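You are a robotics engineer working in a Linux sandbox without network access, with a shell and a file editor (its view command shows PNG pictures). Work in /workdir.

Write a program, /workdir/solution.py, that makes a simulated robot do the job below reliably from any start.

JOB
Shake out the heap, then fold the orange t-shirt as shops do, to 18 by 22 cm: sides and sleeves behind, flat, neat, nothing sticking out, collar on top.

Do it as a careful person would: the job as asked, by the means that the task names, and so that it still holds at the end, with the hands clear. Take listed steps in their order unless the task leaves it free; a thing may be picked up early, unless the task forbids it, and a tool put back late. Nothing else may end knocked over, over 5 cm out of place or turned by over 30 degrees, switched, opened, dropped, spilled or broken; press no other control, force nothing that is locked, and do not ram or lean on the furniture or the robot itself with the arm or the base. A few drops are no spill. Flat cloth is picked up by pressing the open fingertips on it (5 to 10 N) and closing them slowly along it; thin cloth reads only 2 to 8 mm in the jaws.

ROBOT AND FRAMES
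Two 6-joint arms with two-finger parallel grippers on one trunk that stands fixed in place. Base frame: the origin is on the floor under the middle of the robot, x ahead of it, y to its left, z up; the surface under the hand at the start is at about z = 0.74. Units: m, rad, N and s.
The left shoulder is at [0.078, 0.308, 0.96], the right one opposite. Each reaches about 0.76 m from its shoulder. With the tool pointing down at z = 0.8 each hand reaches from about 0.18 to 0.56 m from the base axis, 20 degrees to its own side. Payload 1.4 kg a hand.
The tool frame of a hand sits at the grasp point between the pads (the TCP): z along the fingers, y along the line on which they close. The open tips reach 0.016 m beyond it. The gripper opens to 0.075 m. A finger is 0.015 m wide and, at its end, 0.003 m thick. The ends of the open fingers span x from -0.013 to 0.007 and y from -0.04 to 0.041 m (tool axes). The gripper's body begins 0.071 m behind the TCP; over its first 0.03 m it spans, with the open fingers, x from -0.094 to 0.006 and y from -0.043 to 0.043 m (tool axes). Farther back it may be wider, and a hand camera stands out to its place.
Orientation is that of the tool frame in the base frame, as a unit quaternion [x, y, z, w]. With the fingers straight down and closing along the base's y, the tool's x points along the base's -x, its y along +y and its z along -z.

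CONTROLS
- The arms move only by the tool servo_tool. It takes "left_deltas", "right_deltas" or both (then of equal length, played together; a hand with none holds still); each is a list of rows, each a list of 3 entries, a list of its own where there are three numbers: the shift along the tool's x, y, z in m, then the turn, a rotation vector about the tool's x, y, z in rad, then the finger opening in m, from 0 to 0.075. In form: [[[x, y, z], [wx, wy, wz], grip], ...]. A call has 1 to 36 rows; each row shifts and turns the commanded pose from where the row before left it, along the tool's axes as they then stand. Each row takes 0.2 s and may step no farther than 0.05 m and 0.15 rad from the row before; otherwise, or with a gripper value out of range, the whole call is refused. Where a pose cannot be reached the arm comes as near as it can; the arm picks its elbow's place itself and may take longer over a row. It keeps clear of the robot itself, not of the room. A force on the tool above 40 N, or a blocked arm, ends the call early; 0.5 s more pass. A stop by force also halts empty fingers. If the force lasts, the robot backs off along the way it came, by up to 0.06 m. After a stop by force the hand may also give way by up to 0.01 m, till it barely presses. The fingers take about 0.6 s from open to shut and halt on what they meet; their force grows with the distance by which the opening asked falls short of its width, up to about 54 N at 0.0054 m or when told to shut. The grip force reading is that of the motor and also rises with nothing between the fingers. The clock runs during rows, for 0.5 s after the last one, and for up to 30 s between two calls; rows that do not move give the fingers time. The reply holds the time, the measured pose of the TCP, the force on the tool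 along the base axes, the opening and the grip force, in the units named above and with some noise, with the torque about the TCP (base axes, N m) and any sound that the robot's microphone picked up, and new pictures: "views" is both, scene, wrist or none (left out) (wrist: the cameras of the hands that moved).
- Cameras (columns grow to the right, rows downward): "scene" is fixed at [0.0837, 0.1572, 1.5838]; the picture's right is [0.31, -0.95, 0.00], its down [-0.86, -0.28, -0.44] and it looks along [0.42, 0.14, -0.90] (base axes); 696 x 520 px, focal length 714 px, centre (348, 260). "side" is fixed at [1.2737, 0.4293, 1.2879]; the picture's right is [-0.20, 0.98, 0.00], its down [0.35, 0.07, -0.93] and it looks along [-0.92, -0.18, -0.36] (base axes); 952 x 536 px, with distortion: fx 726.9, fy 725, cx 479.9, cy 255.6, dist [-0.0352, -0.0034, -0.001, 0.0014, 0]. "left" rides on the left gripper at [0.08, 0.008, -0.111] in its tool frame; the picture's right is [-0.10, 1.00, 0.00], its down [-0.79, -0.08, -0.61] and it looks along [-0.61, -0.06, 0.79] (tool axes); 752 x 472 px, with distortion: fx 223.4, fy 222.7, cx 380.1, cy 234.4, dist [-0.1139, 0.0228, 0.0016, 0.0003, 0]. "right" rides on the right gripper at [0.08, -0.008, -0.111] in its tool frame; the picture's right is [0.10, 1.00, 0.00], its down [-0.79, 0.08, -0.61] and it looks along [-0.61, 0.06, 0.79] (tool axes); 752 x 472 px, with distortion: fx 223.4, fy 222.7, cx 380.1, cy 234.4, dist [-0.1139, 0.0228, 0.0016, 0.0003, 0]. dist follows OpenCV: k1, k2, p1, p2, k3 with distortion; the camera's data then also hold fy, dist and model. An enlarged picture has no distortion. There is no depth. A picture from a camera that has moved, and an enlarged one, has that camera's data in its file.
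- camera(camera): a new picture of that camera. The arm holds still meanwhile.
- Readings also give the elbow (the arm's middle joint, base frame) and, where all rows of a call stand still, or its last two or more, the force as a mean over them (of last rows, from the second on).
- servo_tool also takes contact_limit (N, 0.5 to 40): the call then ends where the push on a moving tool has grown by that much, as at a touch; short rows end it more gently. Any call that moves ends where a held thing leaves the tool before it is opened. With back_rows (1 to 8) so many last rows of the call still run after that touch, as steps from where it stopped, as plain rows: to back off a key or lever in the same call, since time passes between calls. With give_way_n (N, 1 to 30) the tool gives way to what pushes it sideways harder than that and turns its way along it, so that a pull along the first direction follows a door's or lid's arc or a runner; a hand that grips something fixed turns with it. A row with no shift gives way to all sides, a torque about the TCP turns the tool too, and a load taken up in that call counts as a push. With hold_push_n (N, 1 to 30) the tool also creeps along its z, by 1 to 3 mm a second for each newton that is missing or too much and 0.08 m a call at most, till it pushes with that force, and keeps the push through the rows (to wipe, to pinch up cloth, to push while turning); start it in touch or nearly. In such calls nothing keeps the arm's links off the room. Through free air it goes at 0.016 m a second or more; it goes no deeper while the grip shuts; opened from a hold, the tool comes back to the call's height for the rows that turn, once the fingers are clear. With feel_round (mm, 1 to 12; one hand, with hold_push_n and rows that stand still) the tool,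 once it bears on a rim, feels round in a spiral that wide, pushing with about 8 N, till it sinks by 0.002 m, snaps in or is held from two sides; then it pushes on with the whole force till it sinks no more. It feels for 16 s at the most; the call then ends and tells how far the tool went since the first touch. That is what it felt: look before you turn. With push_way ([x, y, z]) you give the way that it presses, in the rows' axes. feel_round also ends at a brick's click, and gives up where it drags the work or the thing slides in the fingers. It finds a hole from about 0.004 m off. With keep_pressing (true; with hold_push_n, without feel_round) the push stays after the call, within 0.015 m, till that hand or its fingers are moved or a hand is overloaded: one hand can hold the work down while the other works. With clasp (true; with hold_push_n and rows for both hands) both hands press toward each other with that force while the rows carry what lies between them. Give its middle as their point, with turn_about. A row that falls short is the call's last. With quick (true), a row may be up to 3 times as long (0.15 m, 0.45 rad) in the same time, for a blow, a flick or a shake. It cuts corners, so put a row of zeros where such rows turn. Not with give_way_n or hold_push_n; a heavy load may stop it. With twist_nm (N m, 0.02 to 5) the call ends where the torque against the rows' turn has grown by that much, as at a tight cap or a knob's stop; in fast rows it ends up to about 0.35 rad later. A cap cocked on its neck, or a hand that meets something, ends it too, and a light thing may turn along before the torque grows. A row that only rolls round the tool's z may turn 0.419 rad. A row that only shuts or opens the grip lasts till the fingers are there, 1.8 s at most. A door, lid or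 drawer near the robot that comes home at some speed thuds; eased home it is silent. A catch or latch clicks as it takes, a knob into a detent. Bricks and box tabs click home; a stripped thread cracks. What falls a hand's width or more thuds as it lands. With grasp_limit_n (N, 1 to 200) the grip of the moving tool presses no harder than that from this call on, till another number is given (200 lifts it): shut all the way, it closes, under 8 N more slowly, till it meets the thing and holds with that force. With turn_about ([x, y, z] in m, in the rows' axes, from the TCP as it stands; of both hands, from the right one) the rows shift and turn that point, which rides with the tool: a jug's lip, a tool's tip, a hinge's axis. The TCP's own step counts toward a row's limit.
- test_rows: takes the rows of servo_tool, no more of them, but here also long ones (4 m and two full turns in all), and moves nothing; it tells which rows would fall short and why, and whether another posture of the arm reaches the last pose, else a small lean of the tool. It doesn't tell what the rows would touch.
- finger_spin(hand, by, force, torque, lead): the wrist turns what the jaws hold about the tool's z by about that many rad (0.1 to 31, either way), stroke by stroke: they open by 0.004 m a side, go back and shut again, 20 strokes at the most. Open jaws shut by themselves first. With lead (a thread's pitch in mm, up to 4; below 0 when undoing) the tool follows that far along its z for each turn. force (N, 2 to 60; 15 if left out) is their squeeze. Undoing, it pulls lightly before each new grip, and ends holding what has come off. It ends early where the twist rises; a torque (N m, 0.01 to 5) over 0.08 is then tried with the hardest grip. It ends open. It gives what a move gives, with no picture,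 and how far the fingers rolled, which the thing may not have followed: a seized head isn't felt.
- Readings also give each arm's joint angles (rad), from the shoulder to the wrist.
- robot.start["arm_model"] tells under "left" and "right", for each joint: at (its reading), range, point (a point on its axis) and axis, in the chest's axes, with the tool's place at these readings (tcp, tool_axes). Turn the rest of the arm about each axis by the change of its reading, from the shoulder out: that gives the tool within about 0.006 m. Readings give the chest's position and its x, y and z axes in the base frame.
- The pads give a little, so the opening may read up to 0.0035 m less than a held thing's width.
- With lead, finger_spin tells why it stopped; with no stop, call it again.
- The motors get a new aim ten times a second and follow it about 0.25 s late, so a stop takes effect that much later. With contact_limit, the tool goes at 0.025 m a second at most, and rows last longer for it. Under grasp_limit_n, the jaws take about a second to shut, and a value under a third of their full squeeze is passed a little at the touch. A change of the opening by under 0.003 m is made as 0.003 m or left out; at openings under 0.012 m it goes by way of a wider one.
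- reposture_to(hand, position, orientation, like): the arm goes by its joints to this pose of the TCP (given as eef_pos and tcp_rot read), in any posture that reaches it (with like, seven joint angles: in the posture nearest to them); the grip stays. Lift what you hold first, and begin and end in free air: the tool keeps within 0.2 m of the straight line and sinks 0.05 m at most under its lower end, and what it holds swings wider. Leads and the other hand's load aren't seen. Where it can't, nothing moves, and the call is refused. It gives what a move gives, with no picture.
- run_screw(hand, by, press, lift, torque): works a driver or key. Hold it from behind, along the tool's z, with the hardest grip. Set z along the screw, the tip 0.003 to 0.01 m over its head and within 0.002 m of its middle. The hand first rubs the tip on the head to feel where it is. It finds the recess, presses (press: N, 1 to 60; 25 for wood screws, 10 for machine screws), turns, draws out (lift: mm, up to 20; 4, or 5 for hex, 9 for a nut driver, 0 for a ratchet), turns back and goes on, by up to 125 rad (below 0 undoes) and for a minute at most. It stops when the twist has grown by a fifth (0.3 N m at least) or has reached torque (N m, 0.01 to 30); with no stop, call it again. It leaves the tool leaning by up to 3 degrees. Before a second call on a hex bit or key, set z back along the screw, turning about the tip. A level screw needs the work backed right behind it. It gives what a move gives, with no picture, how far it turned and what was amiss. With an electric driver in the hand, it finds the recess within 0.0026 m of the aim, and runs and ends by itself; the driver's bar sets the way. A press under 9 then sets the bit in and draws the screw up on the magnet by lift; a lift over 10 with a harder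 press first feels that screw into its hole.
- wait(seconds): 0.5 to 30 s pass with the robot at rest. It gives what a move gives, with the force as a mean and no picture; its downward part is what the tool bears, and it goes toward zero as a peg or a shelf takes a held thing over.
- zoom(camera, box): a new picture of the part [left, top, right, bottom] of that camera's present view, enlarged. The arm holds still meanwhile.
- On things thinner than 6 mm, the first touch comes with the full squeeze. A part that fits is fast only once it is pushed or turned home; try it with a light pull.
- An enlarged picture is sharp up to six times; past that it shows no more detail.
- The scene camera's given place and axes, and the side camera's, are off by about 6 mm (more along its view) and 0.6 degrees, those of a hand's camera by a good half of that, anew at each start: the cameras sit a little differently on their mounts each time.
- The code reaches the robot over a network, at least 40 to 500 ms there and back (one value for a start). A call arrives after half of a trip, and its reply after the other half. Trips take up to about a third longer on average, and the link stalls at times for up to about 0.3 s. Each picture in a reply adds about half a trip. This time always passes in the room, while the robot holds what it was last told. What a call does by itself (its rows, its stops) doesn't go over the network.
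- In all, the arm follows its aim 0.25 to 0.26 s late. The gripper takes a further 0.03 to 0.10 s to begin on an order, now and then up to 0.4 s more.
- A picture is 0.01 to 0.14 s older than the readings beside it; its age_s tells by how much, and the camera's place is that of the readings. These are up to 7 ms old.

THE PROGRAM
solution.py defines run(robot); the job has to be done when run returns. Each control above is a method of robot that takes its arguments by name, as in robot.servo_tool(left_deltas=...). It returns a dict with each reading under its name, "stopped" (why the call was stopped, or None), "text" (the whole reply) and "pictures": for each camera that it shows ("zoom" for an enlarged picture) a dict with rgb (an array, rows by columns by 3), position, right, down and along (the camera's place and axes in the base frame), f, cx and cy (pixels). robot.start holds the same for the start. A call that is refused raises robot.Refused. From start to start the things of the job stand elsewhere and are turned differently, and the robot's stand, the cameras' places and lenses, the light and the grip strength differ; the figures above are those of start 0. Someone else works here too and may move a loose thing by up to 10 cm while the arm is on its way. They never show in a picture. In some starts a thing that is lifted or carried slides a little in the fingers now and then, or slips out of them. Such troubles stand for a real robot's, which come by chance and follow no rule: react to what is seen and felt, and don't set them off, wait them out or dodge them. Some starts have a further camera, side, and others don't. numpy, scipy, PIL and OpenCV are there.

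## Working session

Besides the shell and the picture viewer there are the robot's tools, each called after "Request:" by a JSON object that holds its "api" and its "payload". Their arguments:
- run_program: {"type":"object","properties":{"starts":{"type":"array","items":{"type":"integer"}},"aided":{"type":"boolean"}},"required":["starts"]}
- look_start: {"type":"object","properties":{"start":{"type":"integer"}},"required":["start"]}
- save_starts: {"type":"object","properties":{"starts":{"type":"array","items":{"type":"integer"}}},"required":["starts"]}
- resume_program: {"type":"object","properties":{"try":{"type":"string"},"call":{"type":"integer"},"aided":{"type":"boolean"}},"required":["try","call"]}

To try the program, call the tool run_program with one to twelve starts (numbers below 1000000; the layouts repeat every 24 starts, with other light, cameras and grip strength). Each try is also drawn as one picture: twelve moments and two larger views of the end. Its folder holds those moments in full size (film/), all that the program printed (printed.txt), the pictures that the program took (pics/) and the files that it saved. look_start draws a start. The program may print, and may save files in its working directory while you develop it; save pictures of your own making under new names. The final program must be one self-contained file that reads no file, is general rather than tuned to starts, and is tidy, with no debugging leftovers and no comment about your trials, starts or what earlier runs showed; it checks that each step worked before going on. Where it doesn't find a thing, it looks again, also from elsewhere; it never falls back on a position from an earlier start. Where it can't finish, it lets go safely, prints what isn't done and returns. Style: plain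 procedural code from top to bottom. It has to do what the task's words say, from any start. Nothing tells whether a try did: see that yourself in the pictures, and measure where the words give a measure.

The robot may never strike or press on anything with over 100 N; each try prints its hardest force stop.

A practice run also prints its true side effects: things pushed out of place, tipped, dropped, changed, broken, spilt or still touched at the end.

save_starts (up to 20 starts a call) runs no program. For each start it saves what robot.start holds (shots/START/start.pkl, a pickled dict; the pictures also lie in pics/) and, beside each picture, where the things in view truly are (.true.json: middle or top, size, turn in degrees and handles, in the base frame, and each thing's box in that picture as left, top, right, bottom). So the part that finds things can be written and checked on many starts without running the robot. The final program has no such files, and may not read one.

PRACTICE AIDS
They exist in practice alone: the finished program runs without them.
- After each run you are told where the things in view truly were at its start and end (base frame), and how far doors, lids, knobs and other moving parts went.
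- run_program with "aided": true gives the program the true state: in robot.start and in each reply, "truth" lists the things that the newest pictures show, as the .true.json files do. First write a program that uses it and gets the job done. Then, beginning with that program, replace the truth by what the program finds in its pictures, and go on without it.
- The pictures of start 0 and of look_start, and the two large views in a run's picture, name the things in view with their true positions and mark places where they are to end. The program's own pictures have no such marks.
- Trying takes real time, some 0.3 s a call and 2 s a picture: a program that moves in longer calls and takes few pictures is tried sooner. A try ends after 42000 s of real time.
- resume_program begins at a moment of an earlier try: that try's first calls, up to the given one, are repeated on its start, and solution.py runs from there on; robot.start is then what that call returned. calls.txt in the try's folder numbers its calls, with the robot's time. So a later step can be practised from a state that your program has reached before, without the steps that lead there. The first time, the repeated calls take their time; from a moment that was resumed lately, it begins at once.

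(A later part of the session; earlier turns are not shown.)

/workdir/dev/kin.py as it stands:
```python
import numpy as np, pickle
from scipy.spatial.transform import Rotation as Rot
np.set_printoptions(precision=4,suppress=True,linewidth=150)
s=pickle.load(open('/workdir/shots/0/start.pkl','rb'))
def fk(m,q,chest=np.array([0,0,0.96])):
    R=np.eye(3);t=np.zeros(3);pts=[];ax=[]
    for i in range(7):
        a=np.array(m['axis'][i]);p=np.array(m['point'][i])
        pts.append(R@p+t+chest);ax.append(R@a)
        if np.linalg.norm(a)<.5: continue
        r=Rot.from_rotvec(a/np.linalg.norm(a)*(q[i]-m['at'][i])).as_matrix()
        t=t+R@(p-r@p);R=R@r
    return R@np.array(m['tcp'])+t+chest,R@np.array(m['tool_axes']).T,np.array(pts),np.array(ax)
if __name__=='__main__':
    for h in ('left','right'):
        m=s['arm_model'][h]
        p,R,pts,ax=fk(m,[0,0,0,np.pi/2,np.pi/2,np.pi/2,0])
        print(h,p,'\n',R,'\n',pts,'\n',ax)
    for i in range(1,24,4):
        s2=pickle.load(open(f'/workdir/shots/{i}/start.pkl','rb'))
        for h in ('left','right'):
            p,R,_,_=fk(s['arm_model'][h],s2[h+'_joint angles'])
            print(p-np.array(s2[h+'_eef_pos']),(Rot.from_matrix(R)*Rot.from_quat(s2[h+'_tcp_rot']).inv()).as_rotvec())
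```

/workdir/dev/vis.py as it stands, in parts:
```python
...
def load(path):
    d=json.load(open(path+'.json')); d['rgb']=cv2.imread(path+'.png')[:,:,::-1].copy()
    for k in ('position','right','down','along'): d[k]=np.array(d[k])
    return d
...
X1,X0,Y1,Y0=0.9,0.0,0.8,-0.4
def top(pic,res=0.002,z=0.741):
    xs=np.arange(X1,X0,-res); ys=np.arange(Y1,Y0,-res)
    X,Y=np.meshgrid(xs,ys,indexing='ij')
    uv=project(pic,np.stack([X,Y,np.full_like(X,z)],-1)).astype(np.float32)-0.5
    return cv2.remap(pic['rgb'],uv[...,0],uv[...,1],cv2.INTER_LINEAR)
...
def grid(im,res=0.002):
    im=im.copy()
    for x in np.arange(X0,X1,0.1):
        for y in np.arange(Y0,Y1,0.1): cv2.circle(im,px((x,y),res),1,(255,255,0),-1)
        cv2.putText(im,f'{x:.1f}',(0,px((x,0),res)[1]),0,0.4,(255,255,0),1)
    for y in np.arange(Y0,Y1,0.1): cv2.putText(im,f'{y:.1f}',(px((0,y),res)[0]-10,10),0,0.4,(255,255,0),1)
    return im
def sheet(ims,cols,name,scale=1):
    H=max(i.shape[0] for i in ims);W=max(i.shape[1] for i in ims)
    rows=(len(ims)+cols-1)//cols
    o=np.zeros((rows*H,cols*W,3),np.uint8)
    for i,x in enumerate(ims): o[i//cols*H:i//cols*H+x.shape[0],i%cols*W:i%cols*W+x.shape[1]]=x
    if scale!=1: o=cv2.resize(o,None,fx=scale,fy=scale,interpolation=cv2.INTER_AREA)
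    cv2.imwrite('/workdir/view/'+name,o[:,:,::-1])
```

View /workdir/runs/006_start2/film.png

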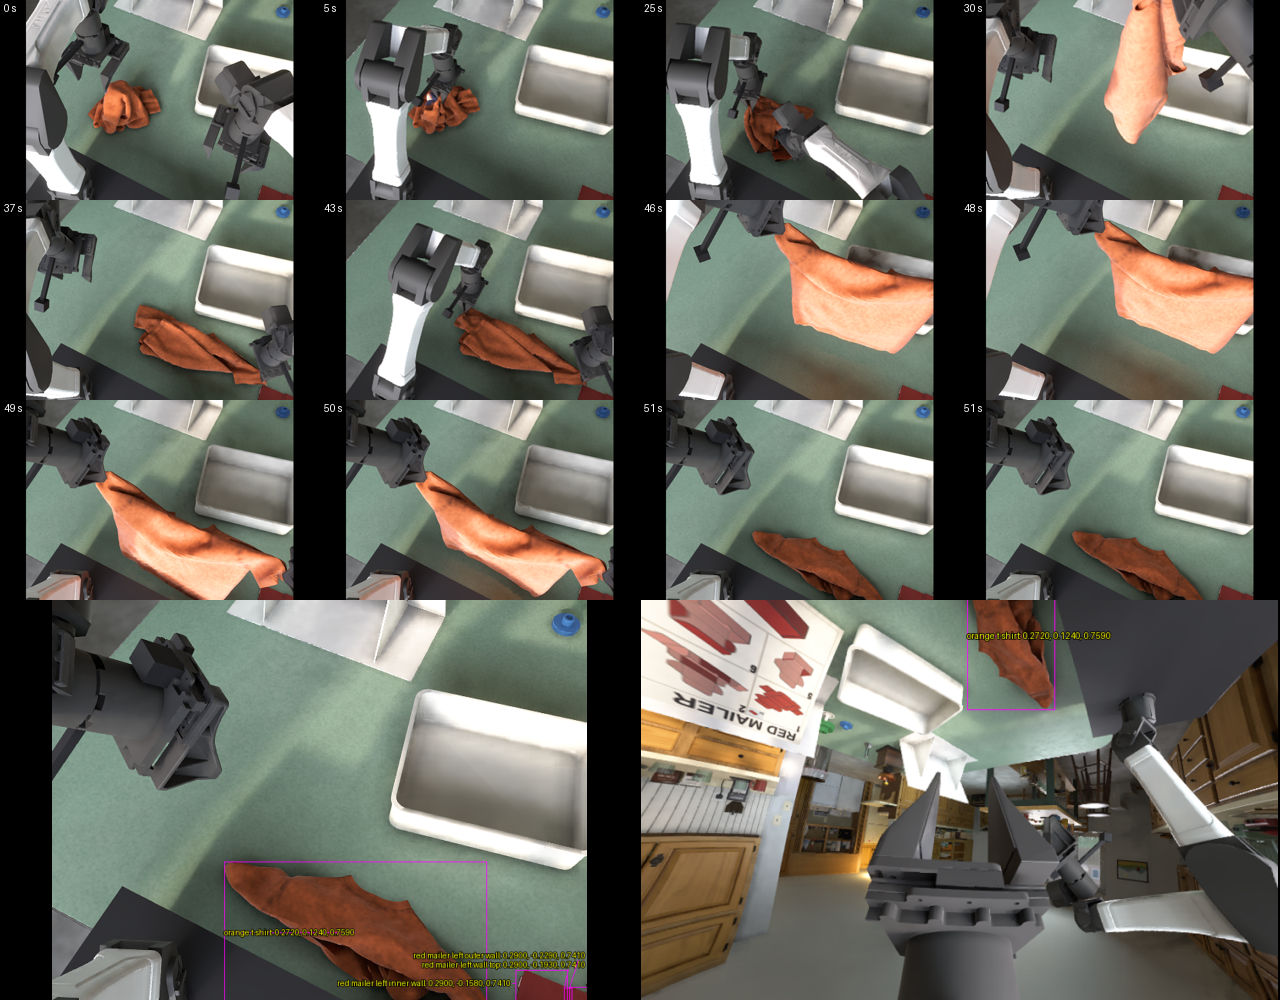

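View /workdir/runs/006_start2/pics/040_scene.png

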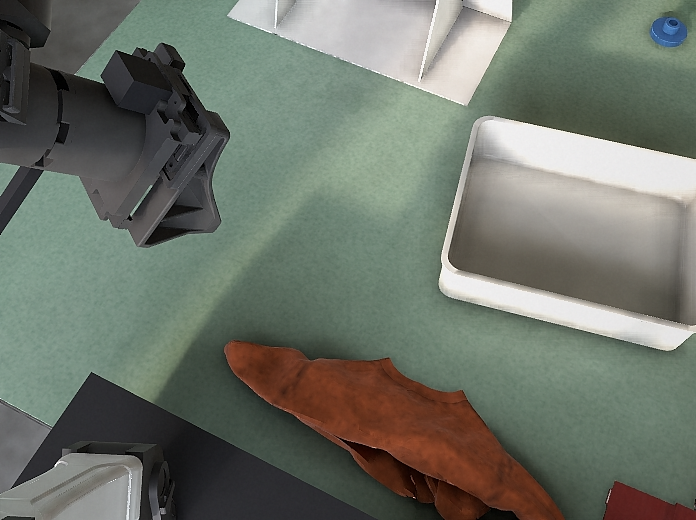

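```bash
cd /workdir; python -c "
import json
T=json.load(open('shots/0/pics/000_scene.true.json'))
for t in T['things']:
    if 'mailer' not in t['name']: print(t)
import glob
for i in range(24):
    seen={}
    for f in glob.glob(f'shots/{i}/pics/*.true.json'):
        for t in json.load(open(f))['things']: seen[t['name']]=t
    b=seen.get('enamel basin'); s=seen['orange t-shirt']; m=seen.get('red mailer left inner wall')
    print(i,b and (b['centre'][:2],b.get('turn_deg',b.get('turn'))),s['centre'][:2],m and m['centre'][:2])
"; cat runs/006_start2/printed.txt | tail -30 | cut -c1-260
```

```text
{'name': 'orange t-shirt', 'centre': [0.417, 0.351, 0.772], 'corners': [[0.518, 0.3, 0.744], [0.369, 0.468, 0.748], [0.319, 0.395, 0.742], [0.488, 0.251, 0.744]], 'top_z': 0.851, 'own_corners': [[0.496, 0.355, 0.741], [0.424, 0.346, 0.741], [0.368, 0.449, 0.741], [0.472, 0.274, 0.741]], 'lies_open': 0.2, 'neck': [0.333, 0.373, 0.745], 'box': [182, 211, 371, 346]}
{'name': 'enamel basin', 'centre': [0.654, 0.015, 0.78], 'size': [0.31, 0.24, 0.08], 'yaw': -88.0, 'tilt': 0, 'foot_top_z': [0.74, 0.82], 'box': [446, 72, 696, 286]}
0 ([0.654, 0.015], None) [0.417, 0.351] [0.34, -0.158]
1 ([0.627, -0.062], None) [0.373, 0.269] [0.29, -0.258]
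2 ([0.61, 0.02], None) [0.373, 0.369] [0.29, -0.158]
3 ([0.62, 0.03], None) [0.367, 0.351] [0.29, -0.158]
4 None [0.367, 0.401] None
5 ([0.613, 0.067], None) [0.373, 0.369] [0.29, -0.158]
6 ([0.61, -0.006], None) [0.373, 0.319] [0.29, -0.208]
7 ([0.61, 0.116], None) [0.367, 0.401] [0.29, -0.108]
8 ([0.652, -0.019], None) [0.417, 0.301] [0.34, -0.208]
9 ([0.625, -0.037], None) [0.367, 0.301] [0.29, -0.208]
10 ([0.617, 0.058], None) [0.373, 0.369] [0.29, -0.158]
11 None [0.373, 0.319] [0.29, -0.208]
12 ([0.593, -0.023], None) [0.373, 0.319] [0.29, -0.208]
13 None [0.473, 0.269] [0.39, -0.258]
14 ([0.646, -0.064], None) [0.423, 0.269] [0.34, -0.258]
15 ([0.587, -0.022], None) [0.373, 0.319] [0.29, -0.208]
16 None [0.473, 0.269] [0.39, -0.258]
17 ([0.618, -0.012], None) [0.373, 0.319] [0.29, -0.208]
18 ([0.631, 0.022], None) [0.373, 0.319] [0.29, -0.208]
19 ([0.594, -0.006], None) [0.373, 0.319] [0.29, -0.208]
20 ([0.616, -0.065], None) [0.367, 0.251] [0.29, -0.258]
21 None [0.417, 0.251] [0.34, -0.258]
22 ([0.602, -0.046], None) [0.373, 0.269] [0.29, -0.258]
23 ([0.598, 0.039], None) [0.367, 0.351] [0.29, -0.158]
[above] rows 6 t 39.6 real 39.1  
     left [0.395 0.295 0.816] err [0.     0.0019 0.004 ] [ 0.006 -0.014 -0.006] F [0.2, 0.6, 0.4] 0.04 0.1
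[press] rows 4 t 41.0 real 27.3  
     left [0.395 0.295 0.744] err [0.0009 0.0018 0.0129] [ 0.006 -0.01  -0.004] F [-3.2, 0.3, 5.4] 0.04 0.1
[close] rows 1 t 43.1 real 56.1  
     left [0.395 0.295 0.744] err [0.0014 0.0018 0.0133] [ 0.008 -0.006 -0.004] F [-1.0, -0.2, 6.2] 0.0037 56.0
[] rows 11 t 45.9 real 94.9  
     left [0.38  0.285 1.18 ] err [-0.0048 -0.0003  0.0006] [0.    0.009 0.008] F [-1.6, -2.5, -3.7] 0.0037 56.1
     right [ 0.38  -0.115  1.18 ] err [ 0.0012  0.0032 -0.0089] [-0.017  0.022 -0.001] F [-2.5, -0.3, -4.0] 0.0037 20.3
   truth {'own_corners': [[0.385, -0.061, 0.846], [0.352, 0.234, 0.839], [0.393, 0.272, 1.17], [0.377, -0.112, 1.16]], 'neck': [0.433, 0.09, 1.054], 'lies_open': 0.21, 'top_z': 1.182, 'centre': [0.384, 0.093, 1.041]}
[shake] rows 4 t 47.6 real 34.4  
     left [0.38  0.285 1.18 ] err [-0.0031  0.      0.0047] [ 0.001 -0.002  0.008] F [-1.2, -2.8, -2.1] 0.0037 55.7
     right [ 0.38  -0.115  1.18 ] err [-0.0002  0.0049 -0.0053] [-0.009  0.007  0.006] F [-1.2, -1.4, -1.8] 0.0037 20.3
   truth {'own_corners': [[0.383, -0.06, 0.85], [0.381, 0.237, 0.842], [0.393, 0.272, 1.174], [0.376, -0.112, 1.164]], 'neck': [0.443, 0.089, 1.06], 'lies_open': 0.21, 'top_z': 1.187, 'centre': [0.39, 0.094, 1.045]}
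   !! reach left [0.21 0.33 1.12] -0.207865601081618 [ 0.6732 -0.4856  1.6412  1.7439 -0.6635  1.1894]
[] rows 22 t 49.4 real 47.5  
     left [0.48  0.33  0.765] err [-0.2163 -0.0149  0.3781] [-0.22  -0.742 -0.566] F [0.9, 0.0, 1.5] 0.0037 56.2
     right [ 0.47  -0.07   0.765] err [-0.2273 -0.0049  0.3616] [ 0.303 -0.427  0.256] F [0.2, -0.2, -2.2] 0.0037 20.6
   truth {'own_corners': [[0.24, -0.014, 0.794], [0.265, 0.284, 0.799], [0.281, 0.299, 1.131], [0.236, -0.076, 1.114]], 'neck': [0.301, 0.123, 0.997], 'lies_open': 0.19, 'top_z': 1.145, 'centre': [0.261, 0.132, 0.993]}
[] rows 9 t 50.9 real 32.7  
     left [0.4  0.45 1.05] err [-0.1375 -0.1355  0.0929] [-0.036 -0.276 -0.893] F [0.3, -1.1, -0.9] 0.0397 0.1
     right [ 0.35 -0.1   1.05] err [-0.1287 -0.0013  0.1055] [ 0.135 -0.177  0.164] F [1.0, -1.1, -2.2] 0.0397 0.1
   truth {'own_corners': [[0.269, -0.02, 0.742], [0.275, 0.252, 0.743], [0.292, 0.345, 0.754], [0.255, -0.108, 0.749]], 'neck': [0.345, 0.12, 0.743], 'lies_open': 0.29, 'top_z': 0.792, 'centre': [0.272, 0.124, 0.759]}
```

```bash
cd /workdir/dev; cat > c1.py <<'E'
from vis import *
import sys
n=sys.argv[1]
s,log=pickle.load(open(f'../runs/007_start{n}/cal.pkl','rb'))
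ims=[]
for k in (0,1,2,5,8,9):
    ims.append(grid(top(log[k]['pictures']['left'])))
ims.append(grid(top(log[1]['pictures']['right'])));ims.append(grid(top(log[4]['pictures']['right'])));ims.append(grid(top(log[9]['pictures']['scene'])))
sheet(ims,3,'a.png',0.9)
sheet([log[k]['pictures']['left']['rgb'] for k in (0,1,2,9)],2,'b.png')
E
python c1.py 2
```

```text
(no output)
```

View /workdir/view/a.png

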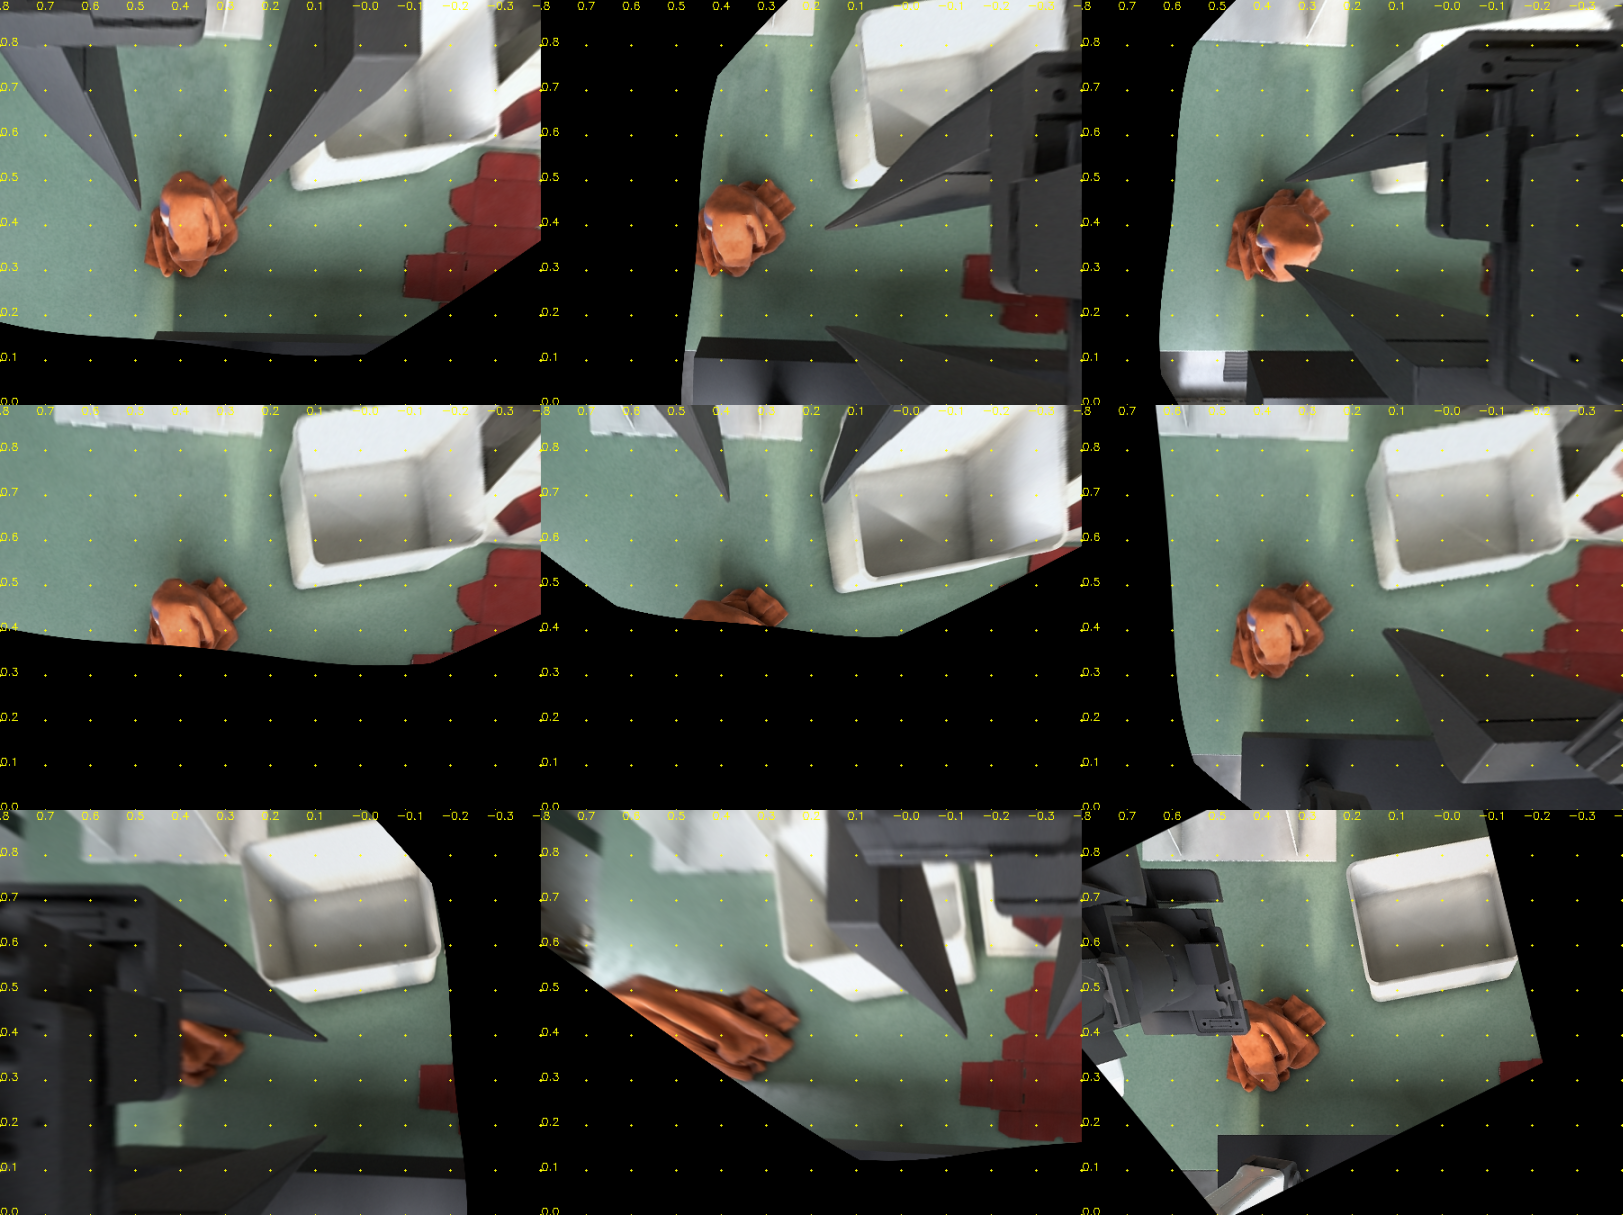

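View /workdir/view/b.png

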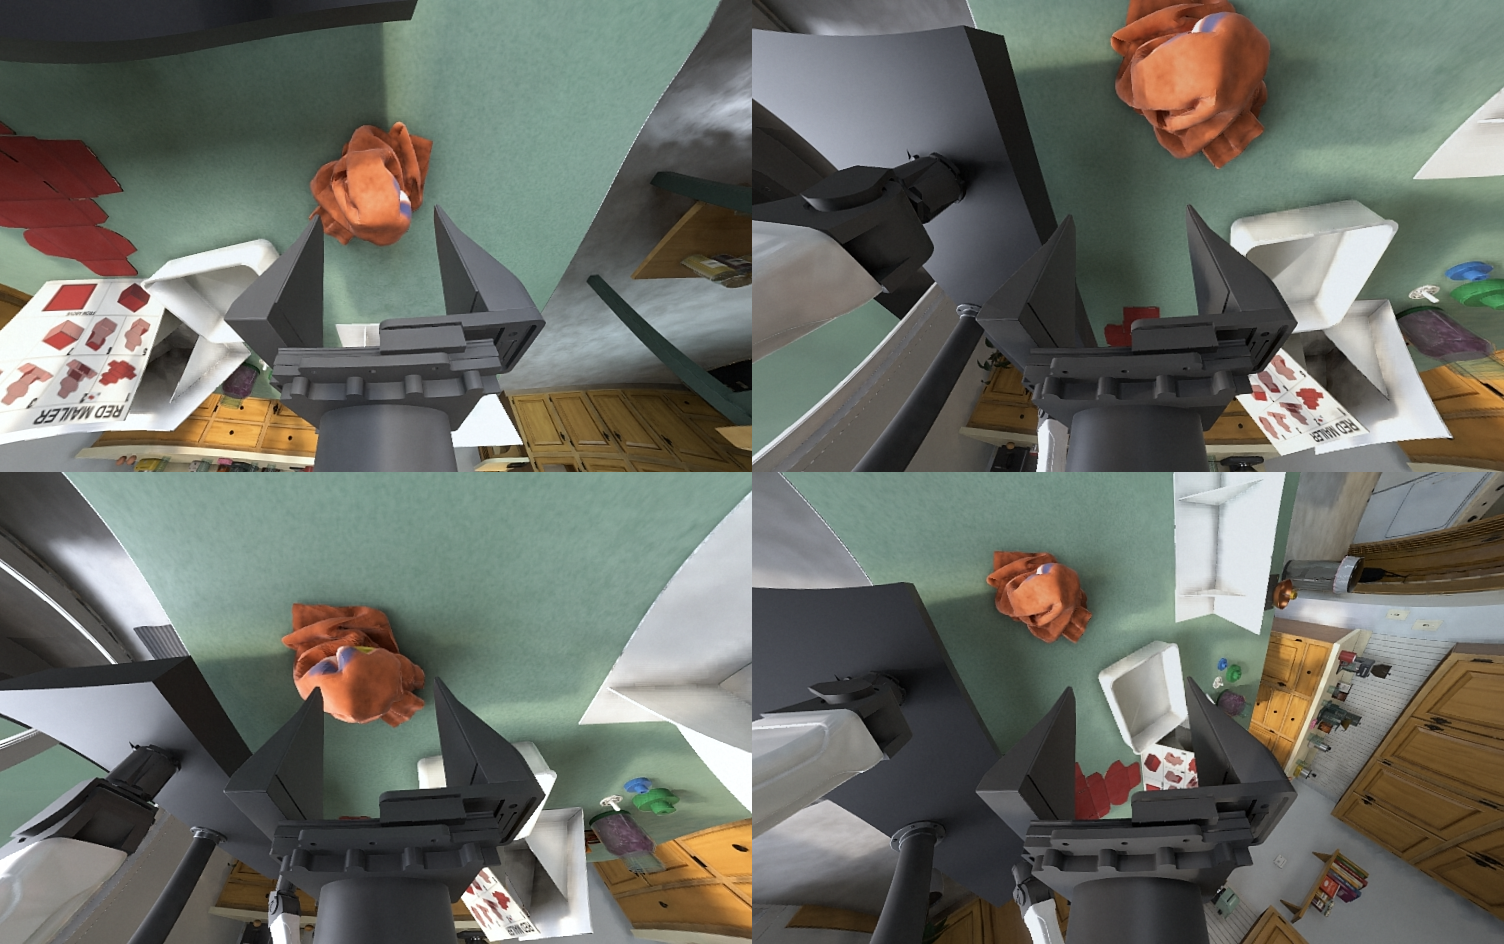

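```bash
cd /workdir/dev; cat > c2.py <<'E'
from vis import *
import sys
n=sys.argv[1]
s,log=pickle.load(open(f'../runs/007_start{n}/cal.pkl','rb'))
def tex(pic,res=0.0015):
    im=top(pic,res).astype(np.float32); g=np.log(im.sum(2)+10)
    h=cv2.GaussianBlur(g,(0,0),1)-cv2.GaussianBlur(g,(0,0),5)
    return np.clip(128+h*3000,0,255).astype(np.uint8)[150:500,50:500,None].repeat(3,2)
sheet([tex(log[k]['pictures'][c]) for k,c in ((0,'left'),(1,'left'),(2,'left'),(5,'left'),(9,'left'),(9,'scene'))],3,'a.png',1.2)
E
python c2.py 2
```

```text
(no output)
```

View /workdir/view/a.png

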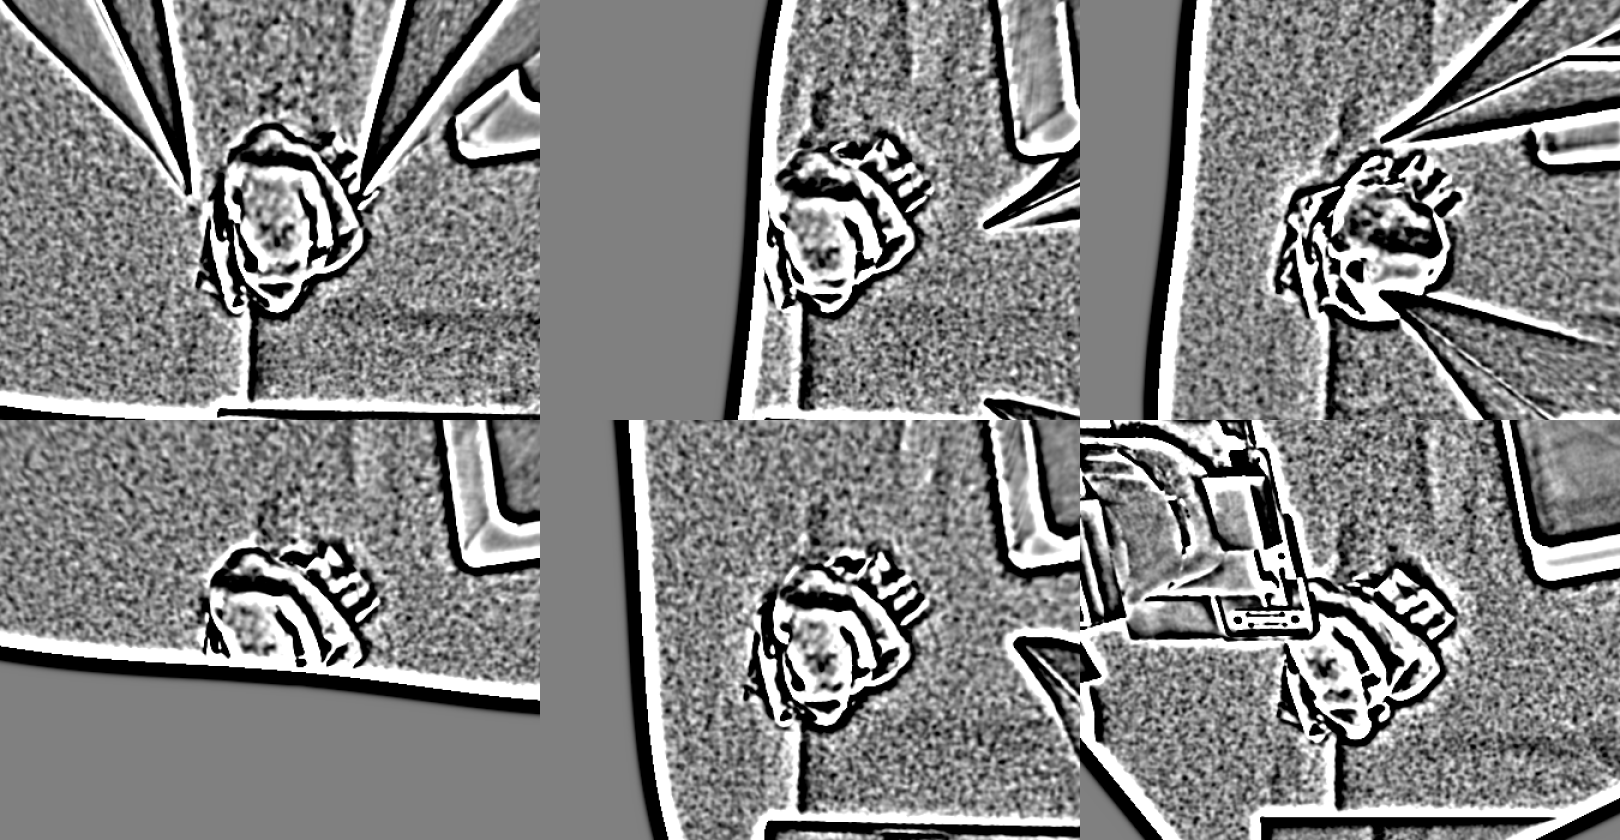

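```bash
cd /workdir/dev; cat > c3.py <<'E'
from vis import *
import sys,time
from scipy.spatial.transform import Rotation as Rot
from scipy.optimize import least_squares
np.set_printoptions(precision=1,suppress=True,linewidth=170)
RES=0.002
def tex(pic):
    im=top(pic,RES,0.74).astype(np.float32)
    r,g,b=im[...,0],im[...,1],im[...,2]
    m=((g>1.06*r)&(g>0.98*b)&(g>30)&(g<250)).astype(np.uint8)
    m=cv2.erode(cv2.morphologyEx(m,cv2.MORPH_CLOSE,np.ones((3,3))),np.ones((7,7))).astype(np.float32)
    l=np.log(im.sum(2)+10)
    h=cv2.GaussianBlur(l,(0,0),0.8)-cv2.GaussianBlur(l*m,(0,0),3)/(cv2.GaussianBlur(m,(0,0),3)+1e-6)
    h=np.clip(h,-0.03,0.03)*m
    return h.astype(np.float32),m
def rays(pic,P):
    d=P-pic['position']; d=np.stack([d@pic[k] for k in ('right','down','along')],-1); return d
def match(A,B,S,thr):
    (a,ma),(b,mb)=A,B; out=[]; w=14
    for i in range(w+S,a.shape[0]-w-S,20):
        for j in range(w+S,a.shape[1]-w-S,20):
            if ma[i-w:i+w+1,j-w:j+w+1].mean()<0.9 or mb[i-w:i+w+1,j-w:j+w+1].mean()<0.7: continue
            c=cv2.matchTemplate(b[i-w-S:i+w+S+1,j-w-S:j+w+S+1],a[i-w:i+w+1,j-w:j+w+1],cv2.TM_CCOEFF_NORMED)
            _,v,_,(x,y)=cv2.minMaxLoc(c)
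            if v>thr and 0<x<2*S and 0<y<2*S:
                dx=(c[y,x+1]-c[y,x-1])/(2*(2*v-c[y,x+1]-c[y,x-1])+1e-9); dy=(c[y+1,x]-c[y-1,x])/(2*(2*v-c[y+1,x]-c[y-1,x])+1e-9)
                out.append([X1-i*RES,Y1-j*RES,X1-(i+y+dy-S)*RES,Y1-(j+x+dx-S)*RES,v])
    return np.array(out).reshape(-1,5)
def moved(pic,x):
    d=dict(pic); R=Rot.from_rotvec(x[:3]).as_matrix()
    for k in ('right','down','along'): d[k]=R@pic[k]
    d['position']=pic['pivot']+R@(pic['position']-pic['pivot'])+x[3:]
    return d
def hit(pic,d):
    v=d@np.array([pic[k] for k in ('right','down','along')]); return pic['position'][:2]+v[:,:2]*((0.74-pic['position'][2])/v[:,2:])
def solve(n):
    s,log=pickle.load(open(f'../runs/007_start{n}/cal.pkl','rb'))
    pics=[dict(log[5]['pictures']['scene'],h='scene')]
    pics[0]['pivot']=np.array(pics[0]['position'])
    for h in ('left','right'):
        for r in log: pics.append(dict(r['pictures'][h],h=h,pivot=np.array(r[h+'_eef_pos']),R=Rot.from_quat(r[h+'_tcp_rot']).as_matrix(),q=r[h+'_joint angles']))
    for p in pics:
        for k in ('position','right','down','along'): p[k]=np.array(p[k])
    N=len(pics); X=np.zeros((N,6))
    for it,(S,thr) in enumerate(((25,0.45),(8,0.35),(4,0.3))):
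        cur=[moved(p,x) for p,x in zip(pics,X)]; T=[tex(p) for p in cur]; M=[]
        for a in range(N):
            for b in range(a):
                m=match(T[a],T[b],S,thr)
                if len(m)>3:
                    z=np.full((len(m),1),0.74); M.append((a,b,rays(cur[a],np.hstack([m[:,:2],z])),rays(cur[b],np.hstack([m[:,2:4],z]))))
        A=np.concatenate([[m[0]]*len(m[2]) for m in M]);B=np.concatenate([[m[1]]*len(m[2]) for m in M]);DA=np.vstack([m[2] for m in M]);DB=np.vstack([m[3] for m in M])
        W=np.array([[1/0.01]*3+[1/0.006]*3]+[[1/0.08]*3+[1/0.005]*3]*(N-1))
        def ground(X,I,D):
            c=[moved(p,x) for p,x in zip(pics,X)]; Rm=np.array([[p[k] for k in ('right','down','along')] for p in c]); C=np.array([p['position'] for p in c])
            v=np.einsum('ni,nij->nj',D,Rm[I]); return C[I,:2]+v[:,:2]*((0.74-C[I,2:])/v[:,2:])
        for k in range(12):
            ga,gb=ground(X,A,DA),ground(X,B,DB); e=ga-gb
            J=np.zeros((len(A),2,N,6))
            for c in range(6):
                Y=X.copy();Y[:,c]+=1e-5
                J[np.arange(len(A)),:,A,c]=(ground(Y,A,DA)-ga)/1e-5; J[np.arange(len(A)),:,B,c]=-(ground(Y,B,DB)-gb)/1e-5
            sc=max(0.001,0.02*0.6**k) if it==0 else 0.001
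            w=1/(1+(e**2).sum(1)/sc**2)/0.002
            J=(J*np.sqrt(w/0.002)[:,None,None,None]).reshape(-1,N*6); ee=(e*np.sqrt(w/0.002)[:,None]).ravel()
            X-=np.linalg.solve(J.T@J+np.diag(W.ravel()**2),J.T@ee+(X*W**2).ravel()).reshape(N,6)
        print('matches',len(A),'median err mm',np.median(np.linalg.norm(e,axis=1))*1000)
    print('scene',np.degrees(X[0,:3]),X[0,3:]*1000)
    for i in range(1,N):
        p=pics[i]; print(p['h'][0],int((A==i).sum()+(B==i).sum()),'tool rot',np.degrees(p['R'].T@X[i,:3]),'base rot',np.degrees(X[i,:3]),'dp',X[i,3:]*1000,'dp tool',p['R'].T@X[i,3:]*1000)
    pickle.dump(([{k:v for k,v in p.items() if k!='rgb'} for p in pics],X,np.bincount(np.r_[A,B],minlength=N)),open(f'ba{n}.pkl','wb'))
for n in sys.argv[1:]: solve(n)
E
time python c3.py 2
```

```text
Traceback (most recent call last):
  File "/workdir/dev/c3.py", line 72, in <module>
    for n in sys.argv[1:]: solve(n)
                           ~~~~~^^^
  File "/workdir/dev/c3.py", line 41, in solve
    for r in log: pics.append(dict(r['pictures'][h],h=h,pivot=np.array(r[h+'_eef_pos']),R=Rot.from_quat(r[h+'_tcp_rot']).as_matrix(),q=r[h+'_joint angles']))
                                   ~~~~~~~~~~~~~^^^
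KeyError: 'left'

real	0m0.388s
user	0m0.440s
sys	0m0.099s
```

```bash
cd /workdir/dev; sed -i 's/for r in log: pics.append/for r in log[:12]: pics.append/' c3.py; time python c3.py 2
```

```text
matches 13454 median err mm 0.3792692104798269
matches 17823 median err mm 0.3625970265218889
matches 18713 median err mm 0.36887909427204923
scene [-0.2  0.2 -0.2] [  4.7   2.7 -13. ]
l 2032 tool rot [ 1.6  2.5 -1.2] base rot [-1.6  2.5  1.2] dp [-0.8 -3.1 -3.1] dp tool [ 0.8 -3.1  3.1]
l 1421 tool rot [ 2.6  0.3 -1.8] base rot [0.3 2.6 1.8] dp [-0.2  2.3 -4.7] dp tool [ 2.3 -0.1  4.7]
l 1426 tool rot [ 2.3 -1.1 -1.1] base rot [-1.1  2.3  1.1] dp [-0.9 -6.5 -5. ] dp tool [-6.5 -0.9  4.9]
l 1167 tool rot [ 2.5 -0.7 -1.3] base rot [-0.7  2.5  1.3] dp [ 0.2 -0.4 -4.9] dp tool [-0.4  0.2  4.9]
l 1051 tool rot [-0.1  3.2 -0.6] base rot [-2.6  1.8  0.6] dp [ 0.6 -7.5 -3.3] dp tool [ 5.9 -4.7  3.3]
l 1657 tool rot [ 0.5  3.  -1.8] base rot [-1.4  3.   1.3] dp [-1.9  1.6 -8.3] dp tool [5.6 1.6 6.4]
l 1540 tool rot [-0.6  2.6 -1.3] base rot [0.6 2.6 1.3] dp [ 0.8  7.7 -1. ] dp tool [-0.8  7.7  1. ]
l 1510 tool rot [ 1.2  2.7 -1.4] base rot [1.1 2.7 1.4] dp [ 1.   7.1 -2.7] dp tool [4.4 5.7 2.7]
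l 1133 tool rot [ 0.5  3.3 -0.5] base rot [-0.6  3.4  0.3] dp [-3.8  0.1 -5.7] dp tool [5.3 0.  4.3]
l 1768 tool rot [ 2.6  0.3 -0.9] base rot [-0.4  2.5  1.1] dp [  1.6   2.5 -10.1] dp tool [ 1.7 -5.   9.1]
l 1788 tool rot [ 2.6 -0.4 -1.4] base rot [-2.3  1.7  0.9] dp [ 3.3 -8.3 -6.6] dp tool [-7.  -4.   7.7]
l 2068 tool rot [ 1.9  2.4 -1.1] base rot [-1.9  2.4  1.1] dp [-1.  -1.7 -3.1] dp tool [ 1.1 -1.7  3.1]
r 1942 tool rot [-1.1 -0.2 -1.8] base rot [ 1.1 -0.2  1.8] dp [-2.4  0.9  2.4] dp tool [ 2.4  0.9 -2.4]
r 1243 tool rot [-0.3 -0.7 -1.8] base rot [0.7 0.3 1.8] dp [1.7 2.3 0.4] dp tool [-2.3 -1.7 -0.4]
r 769 tool rot [ 0. -1. -2.] base rot [ 1. -0.  2.] dp [0.4 2.2 1.5] dp tool [-2.2 -0.4 -1.5]
r 1406 tool rot [-0.1 -0.2 -2.2] base rot [ 0.2 -0.5  2.1] dp [ 4.1 -2.   0.2] dp tool [ 1.9 -4.1 -0.8]
r 1480 tool rot [-1.2 -0.7 -2.6] base rot [ 1.2 -0.7  2.6] dp [-1.8  0.7  2.4] dp tool [ 1.8  0.7 -2.4]
r 1799 tool rot [-0.5 -0.7 -1.9] base rot [-0.1 -0.8  1.9] dp [-2.6 -2.7  2.7] dp tool [ 1.8 -1.2 -4.1]
r 454 tool rot [-0.1 -1.2 -1.5] base rot [1.2 0.  1.5] dp [1.2 1.  2.7] dp tool [-1.  -1.2 -2.7]
r 743 tool rot [-0.7 -0.8 -1.9] base rot [ 1.1 -0.1  1.9] dp [ 1.  -1.9  1.4] dp tool [ 0.7 -2.  -1.5]
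r 1660 tool rot [-0.6 -0.3 -2. ] base rot [ 0.2 -0.2  2.1] dp [ 0.7 -3.   1.3] dp tool [ 1.2 -2.6 -1.7]
r 1930 tool rot [-0.4 -0.6 -2.2] base rot [-0.5 -0.6  2.2] dp [-2.2  2.9  3.7] dp tool [-4.3  0.5 -2.8]
r 1861 tool rot [ 0.3 -0.7 -2.2] base rot [ 0.9 -0.5  2.1] dp [0.4 4.3 2.4] dp tool [-4.2 -2.2 -1.4]
r 1974 tool rot [-1.1 -0.  -2.4] base rot [ 1.1 -0.   2.4] dp [-2.7 -0.3  1.8] dp tool [ 2.7 -0.3 -1.8]
real	0m15.945s
user	0m17.283s
sys	0m0.448s
```

```bash
cd /workdir/dev; for n in 1 3 6 7 11 16 20; do echo start $n; python c3.py $n > c3_$n.txt; head -4 c3_$n.txt; awk 'NR>4{printf "%s%s ",$1,$2}END{print ""}' c3_$n.txt; done; cat > c4.py <<'E'
import pickle,numpy as np
from kin import fk,s
np.set_printoptions(precision=1,suppress=True,linewidth=170)
for n in (1,2,3,6,7,11,16,20):
    pics,X,cnt=pickle.load(open(f'ba{n}.pkl','rb'))
    for h in ('left','right'):
        A=[];b=[]
        for p,x,c in zip(pics,X,cnt):
            if p['h']!=h or c<100: continue
            t,R,pts,ax=fk(s['arm_model'][h],p['q']); ks=[k for k in range(7) if np.linalg.norm(ax[k])>.5]
            J=np.vstack([ax[ks].T*0.3,np.cross(ax[ks],t-pts[ks]).T])
            A.append(np.hstack([J,np.vstack([np.zeros((3,3)),p['R']])])); b.append(np.r_[x[:3]*0.3,x[3:]])
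        A=np.vstack(A);b=np.concatenate(b); y=np.linalg.solve(A.T@A+np.diag([1e-3]*6+[0.3]*3),A.T@b); e=(A@y-b).reshape(-1,6)
        print(n,h[0],'dq',np.degrees(y[:6]),'mount',y[6:]*1000,'| raw rot',np.degrees(np.sqrt((b.reshape(-1,6)[:,:3]**2).mean(0))/0.3),'pos',np.sqrt((b.reshape(-1,6)[:,3:]**2).mean(0))*1000,'| res rot',np.degrees(e[:,:3].std(0)/0.3),'pos',e[:,3:].std(0)*1000)
E
python c4.py
```

```text
start 1
matches 9929 median err mm 0.42501709258017295
matches 16209 median err mm 0.39996646015765946
matches 17591 median err mm 0.42443188757270944
scene [ 0.2  0.2 -0.3] [-2.2  8.2 -8.6]
l1924 l1340 l1092 l998 l1191 l1804 l1492 l1418 l1212 l1807 l1695 l1996 r1754 r885 r677 r1029 r1522 r1764 r454 r682 r1494 r1704 r1739 r1728 
start 3
matches 8116 median err mm 0.4191578785139706
matches 12756 median err mm 0.4394610973804516
matches 13530 median err mm 0.48247651415123854
scene [-0.1  0.1 -0.4] [ 5.9  8.3 -9.8]
l1768 l1157 l1047 l842 l897 l1354 l1351 l1308 l1010 l1327 l1258 l1779 r1398 r647 r588 r730 r1048 r1221 r162 r450 r1142 r962 r990 r1402 
start 6
matches 6815 median err mm 0.3718642360162956
matches 10329 median err mm 0.3794151986527285
matches 10728 median err mm 0.3703042758183641
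scene [-0.   0.5  0.3] [2.6 2.8 4.4]
l738 l680 l638 l496 l519 l95 l574 l1009 l0 l262 l225 l683 r1596 r1042 r619 r1102 r1314 r1525 r483 r746 r1327 r1606 r1684 r1633 
start 7
matches 6806 median err mm 0.4609887031248376
matches 12015 median err mm 0.3906001138456682
matches 13324 median err mm 0.44014721295780873
scene [-0.2  0.1 -1. ] [ 5.1  2.3 -0.5]
l1723 l1047 l1011 l712 l730 l1179 l1311 l1238 l843 l1296 l1295 l1694 r1364 r875 r673 r812 r932 r1278 r272 r485 r1135 r1053 r1087 r1282 
start 11
matches 13838 median err mm 0.39101031601773256
matches 20065 median err mm 0.37456850973999745
matches 20298 median err mm 0.36521110319741973
scene [-0.6  0.6  0.1] [ -3.6  -3.9 -11.3]
l2166 l1480 l1492 l1217 l1158 l1680 l1599 l1571 l1227 l1786 l1784 l2177 r2091 r1190 r762 r1330 r1595 r2210 r675 r934 r1669 r2303 r2125 r2107 
start 16
matches 13362 median err mm 0.3605855334059838
matches 18736 median err mm 0.36707512388953517
matches 19193 median err mm 0.3741405423620912
scene [-0.1 -0.2 -0.2] [-1.1  1.8  2.1]
l1983 l1310 l1291 l1101 l1037 l1887 l1747 l1630 l1320 l2005 l1291 l2044 r1700 r1544 r1003 r1384 r1400 r1835 r857 r558 r1755 r2024 r1859 r1724 
start 20
matches 10976 median err mm 0.4478518470616974
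matches 18135 median err mm 0.4505068606582643
matches 19724 median err mm 0.4827374188001297
scene [-0.2 -0.  -1.5] [3.6 2.5 9.3]
l2076 l1464 l1324 l1196 l1261 l1738 l1707 l1543 l1357 l1786 l1520 l2096 r2014 r1350 r731 r1468 r1803 r2152 r693 r884 r1788 r2223 r2224 r1977 
1 l dq [-0.2  1.4 -3.7  4.8 -1.6  0.3] mount [1.2 1.1 3.6] | raw rot [2.2 2.2 0.4] pos [4.2 5.9 5.8] | res rot [0.4 0.3 0.2] pos [2.8 4.1 3.2]
1 r dq [ 0.8  0.7 -0.6  0.9  2.4  2.6] mount [-3.7 -0.6  3.7] | raw rot [2.2 0.7 2.2] pos [2.8 2.5 4.7] | res rot [0.3 0.2 0.2] pos [2.3 2.  1.3]
2 l dq [-0.   1.4 -2.1  3.4 -0.5  1.2] mount [-1.1  3.4  6.4] | raw rot [1.4 2.5 1.2] pos [1.7 5.  5.5] | res rot [0.3 0.2 0.4] pos [1.9 3.6 2.5]
2 r dq [ 0.  -0.4  0.8 -0.9 -0.7 -2. ] mount [ 0.6 -1.3 -3.1] | raw rot [0.9 0.4 2.1] pos [2.  2.3 2.1] | res rot [0.3 0.1 0.3] pos [1.5 1.5 1. ]
3 l dq [-0.3 -1.1  1.7 -1.9 -1.3  1. ] mount [ 2.2  0.7 -2.1] | raw rot [1.2 1.6 1.2] pos [2.4 1.4 0.8] | res rot [0.4 0.1 0.1] pos [1.7 1.4 1. ]
3 r dq [ 0.7  1.2 -0.7  0.9  1.9 -0. ] mount [-0.2 -0.1  1.1] | raw rot [2.3 0.5 0.5] pos [2.8 1.9 4.8] | res rot [0.4 0.1 0.2] pos [2.8 2.  1.4]
6 l dq [ 1.   0.2 -0.8  1.7  1.2 -2. ] mount [-3.3  1.6  2.9] | raw rot [1.5 1.2 2.9] pos [3.7 4.7 1. ] | res rot [0.4 0.2 0.2] pos [3.1 2.3 0.8]
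6 r dq [-0.  -1.   1.6 -2.1 -0.3 -0.8] mount [-1.2  3.3 -1.2] | raw rot [1.  1.2 0.9] pos [3.3 2.9 1.7] | res rot [0.3 0.3 0.2] pos [2.1 1.1 1.9]
7 l dq [-0.3 -2.7  4.5 -5.7 -1.7  1.2] mount [ 4.5 -1.8 -4.4] | raw rot [1.7 4.  1.3] pos [2.7 4.7 3.1] | res rot [0.4 0.1 0.2] pos [1.7 2.8 2.7]
7 r dq [ 1.2 -1.   1.9 -2.2  1.3 -2.8] mount [-0.5 -2.1 -0.5] | raw rot [0.8 2.3 3.6] pos [2.7 4.6 2.7] | res rot [0.5 0.2 0.2] pos [2.6 2.3 1.8]
11 l dq [-1.  -1.4  2.8 -2.9 -1.5 -1.3] mount [-1.2  0.4  0. ] | raw rot [1.1 1.8 0.5] pos [0.7 3.4 5.5] | res rot [0.4 0.1 0.2] pos [1.7 2.1 1.8]
11 r dq [ 1.3  1.  -1.2  1.   3.3 -0.3] mount [3.7 1.8 2.7] | raw rot [3.1 1.5 1.2] pos [2.2 2.6 4.3] | res rot [0.3 0.1 0.2] pos [1.7 1.6 1.2]
16 l dq [ 0.2 -0.  -0.3  0.7  1.5  2.4] mount [-4.3 -0.7  2. ] | raw rot [1.2 0.7 2.3] pos [3.7 2.3 1.5] | res rot [0.4 0.1 0.2] pos [1.7 1.4 0.9]
16 r dq [ 0.6  2.  -1.8  1.9  2.  -0.6] mount [0.8 3.3 2.2] | raw rot [2.9 0.6 0.9] pos [1.6 2.7 6.1] | res rot [0.3 0.1 0.2] pos [2.2 2.4 1.9]
20 l dq [-1.  -0.1 -0.7  0.8 -1.9  1.6] mount [ 1.4 -1.2  4.1] | raw rot [2.1 0.6 2.4] pos [3.9 2.7 2.9] | res rot [0.4 0.1 0.2] pos [2.8 2.  1.3]
20 r dq [ 0.4  1.7 -1.3  1.3  1.4 -1.4] mount [1.3 1.3 4.5] | raw rot [2.4 0.6 1.5] pos [2.6 2.2 9. ] | res rot [0.3 0.1 0.1] pos [2.4 2.  1.6]
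```

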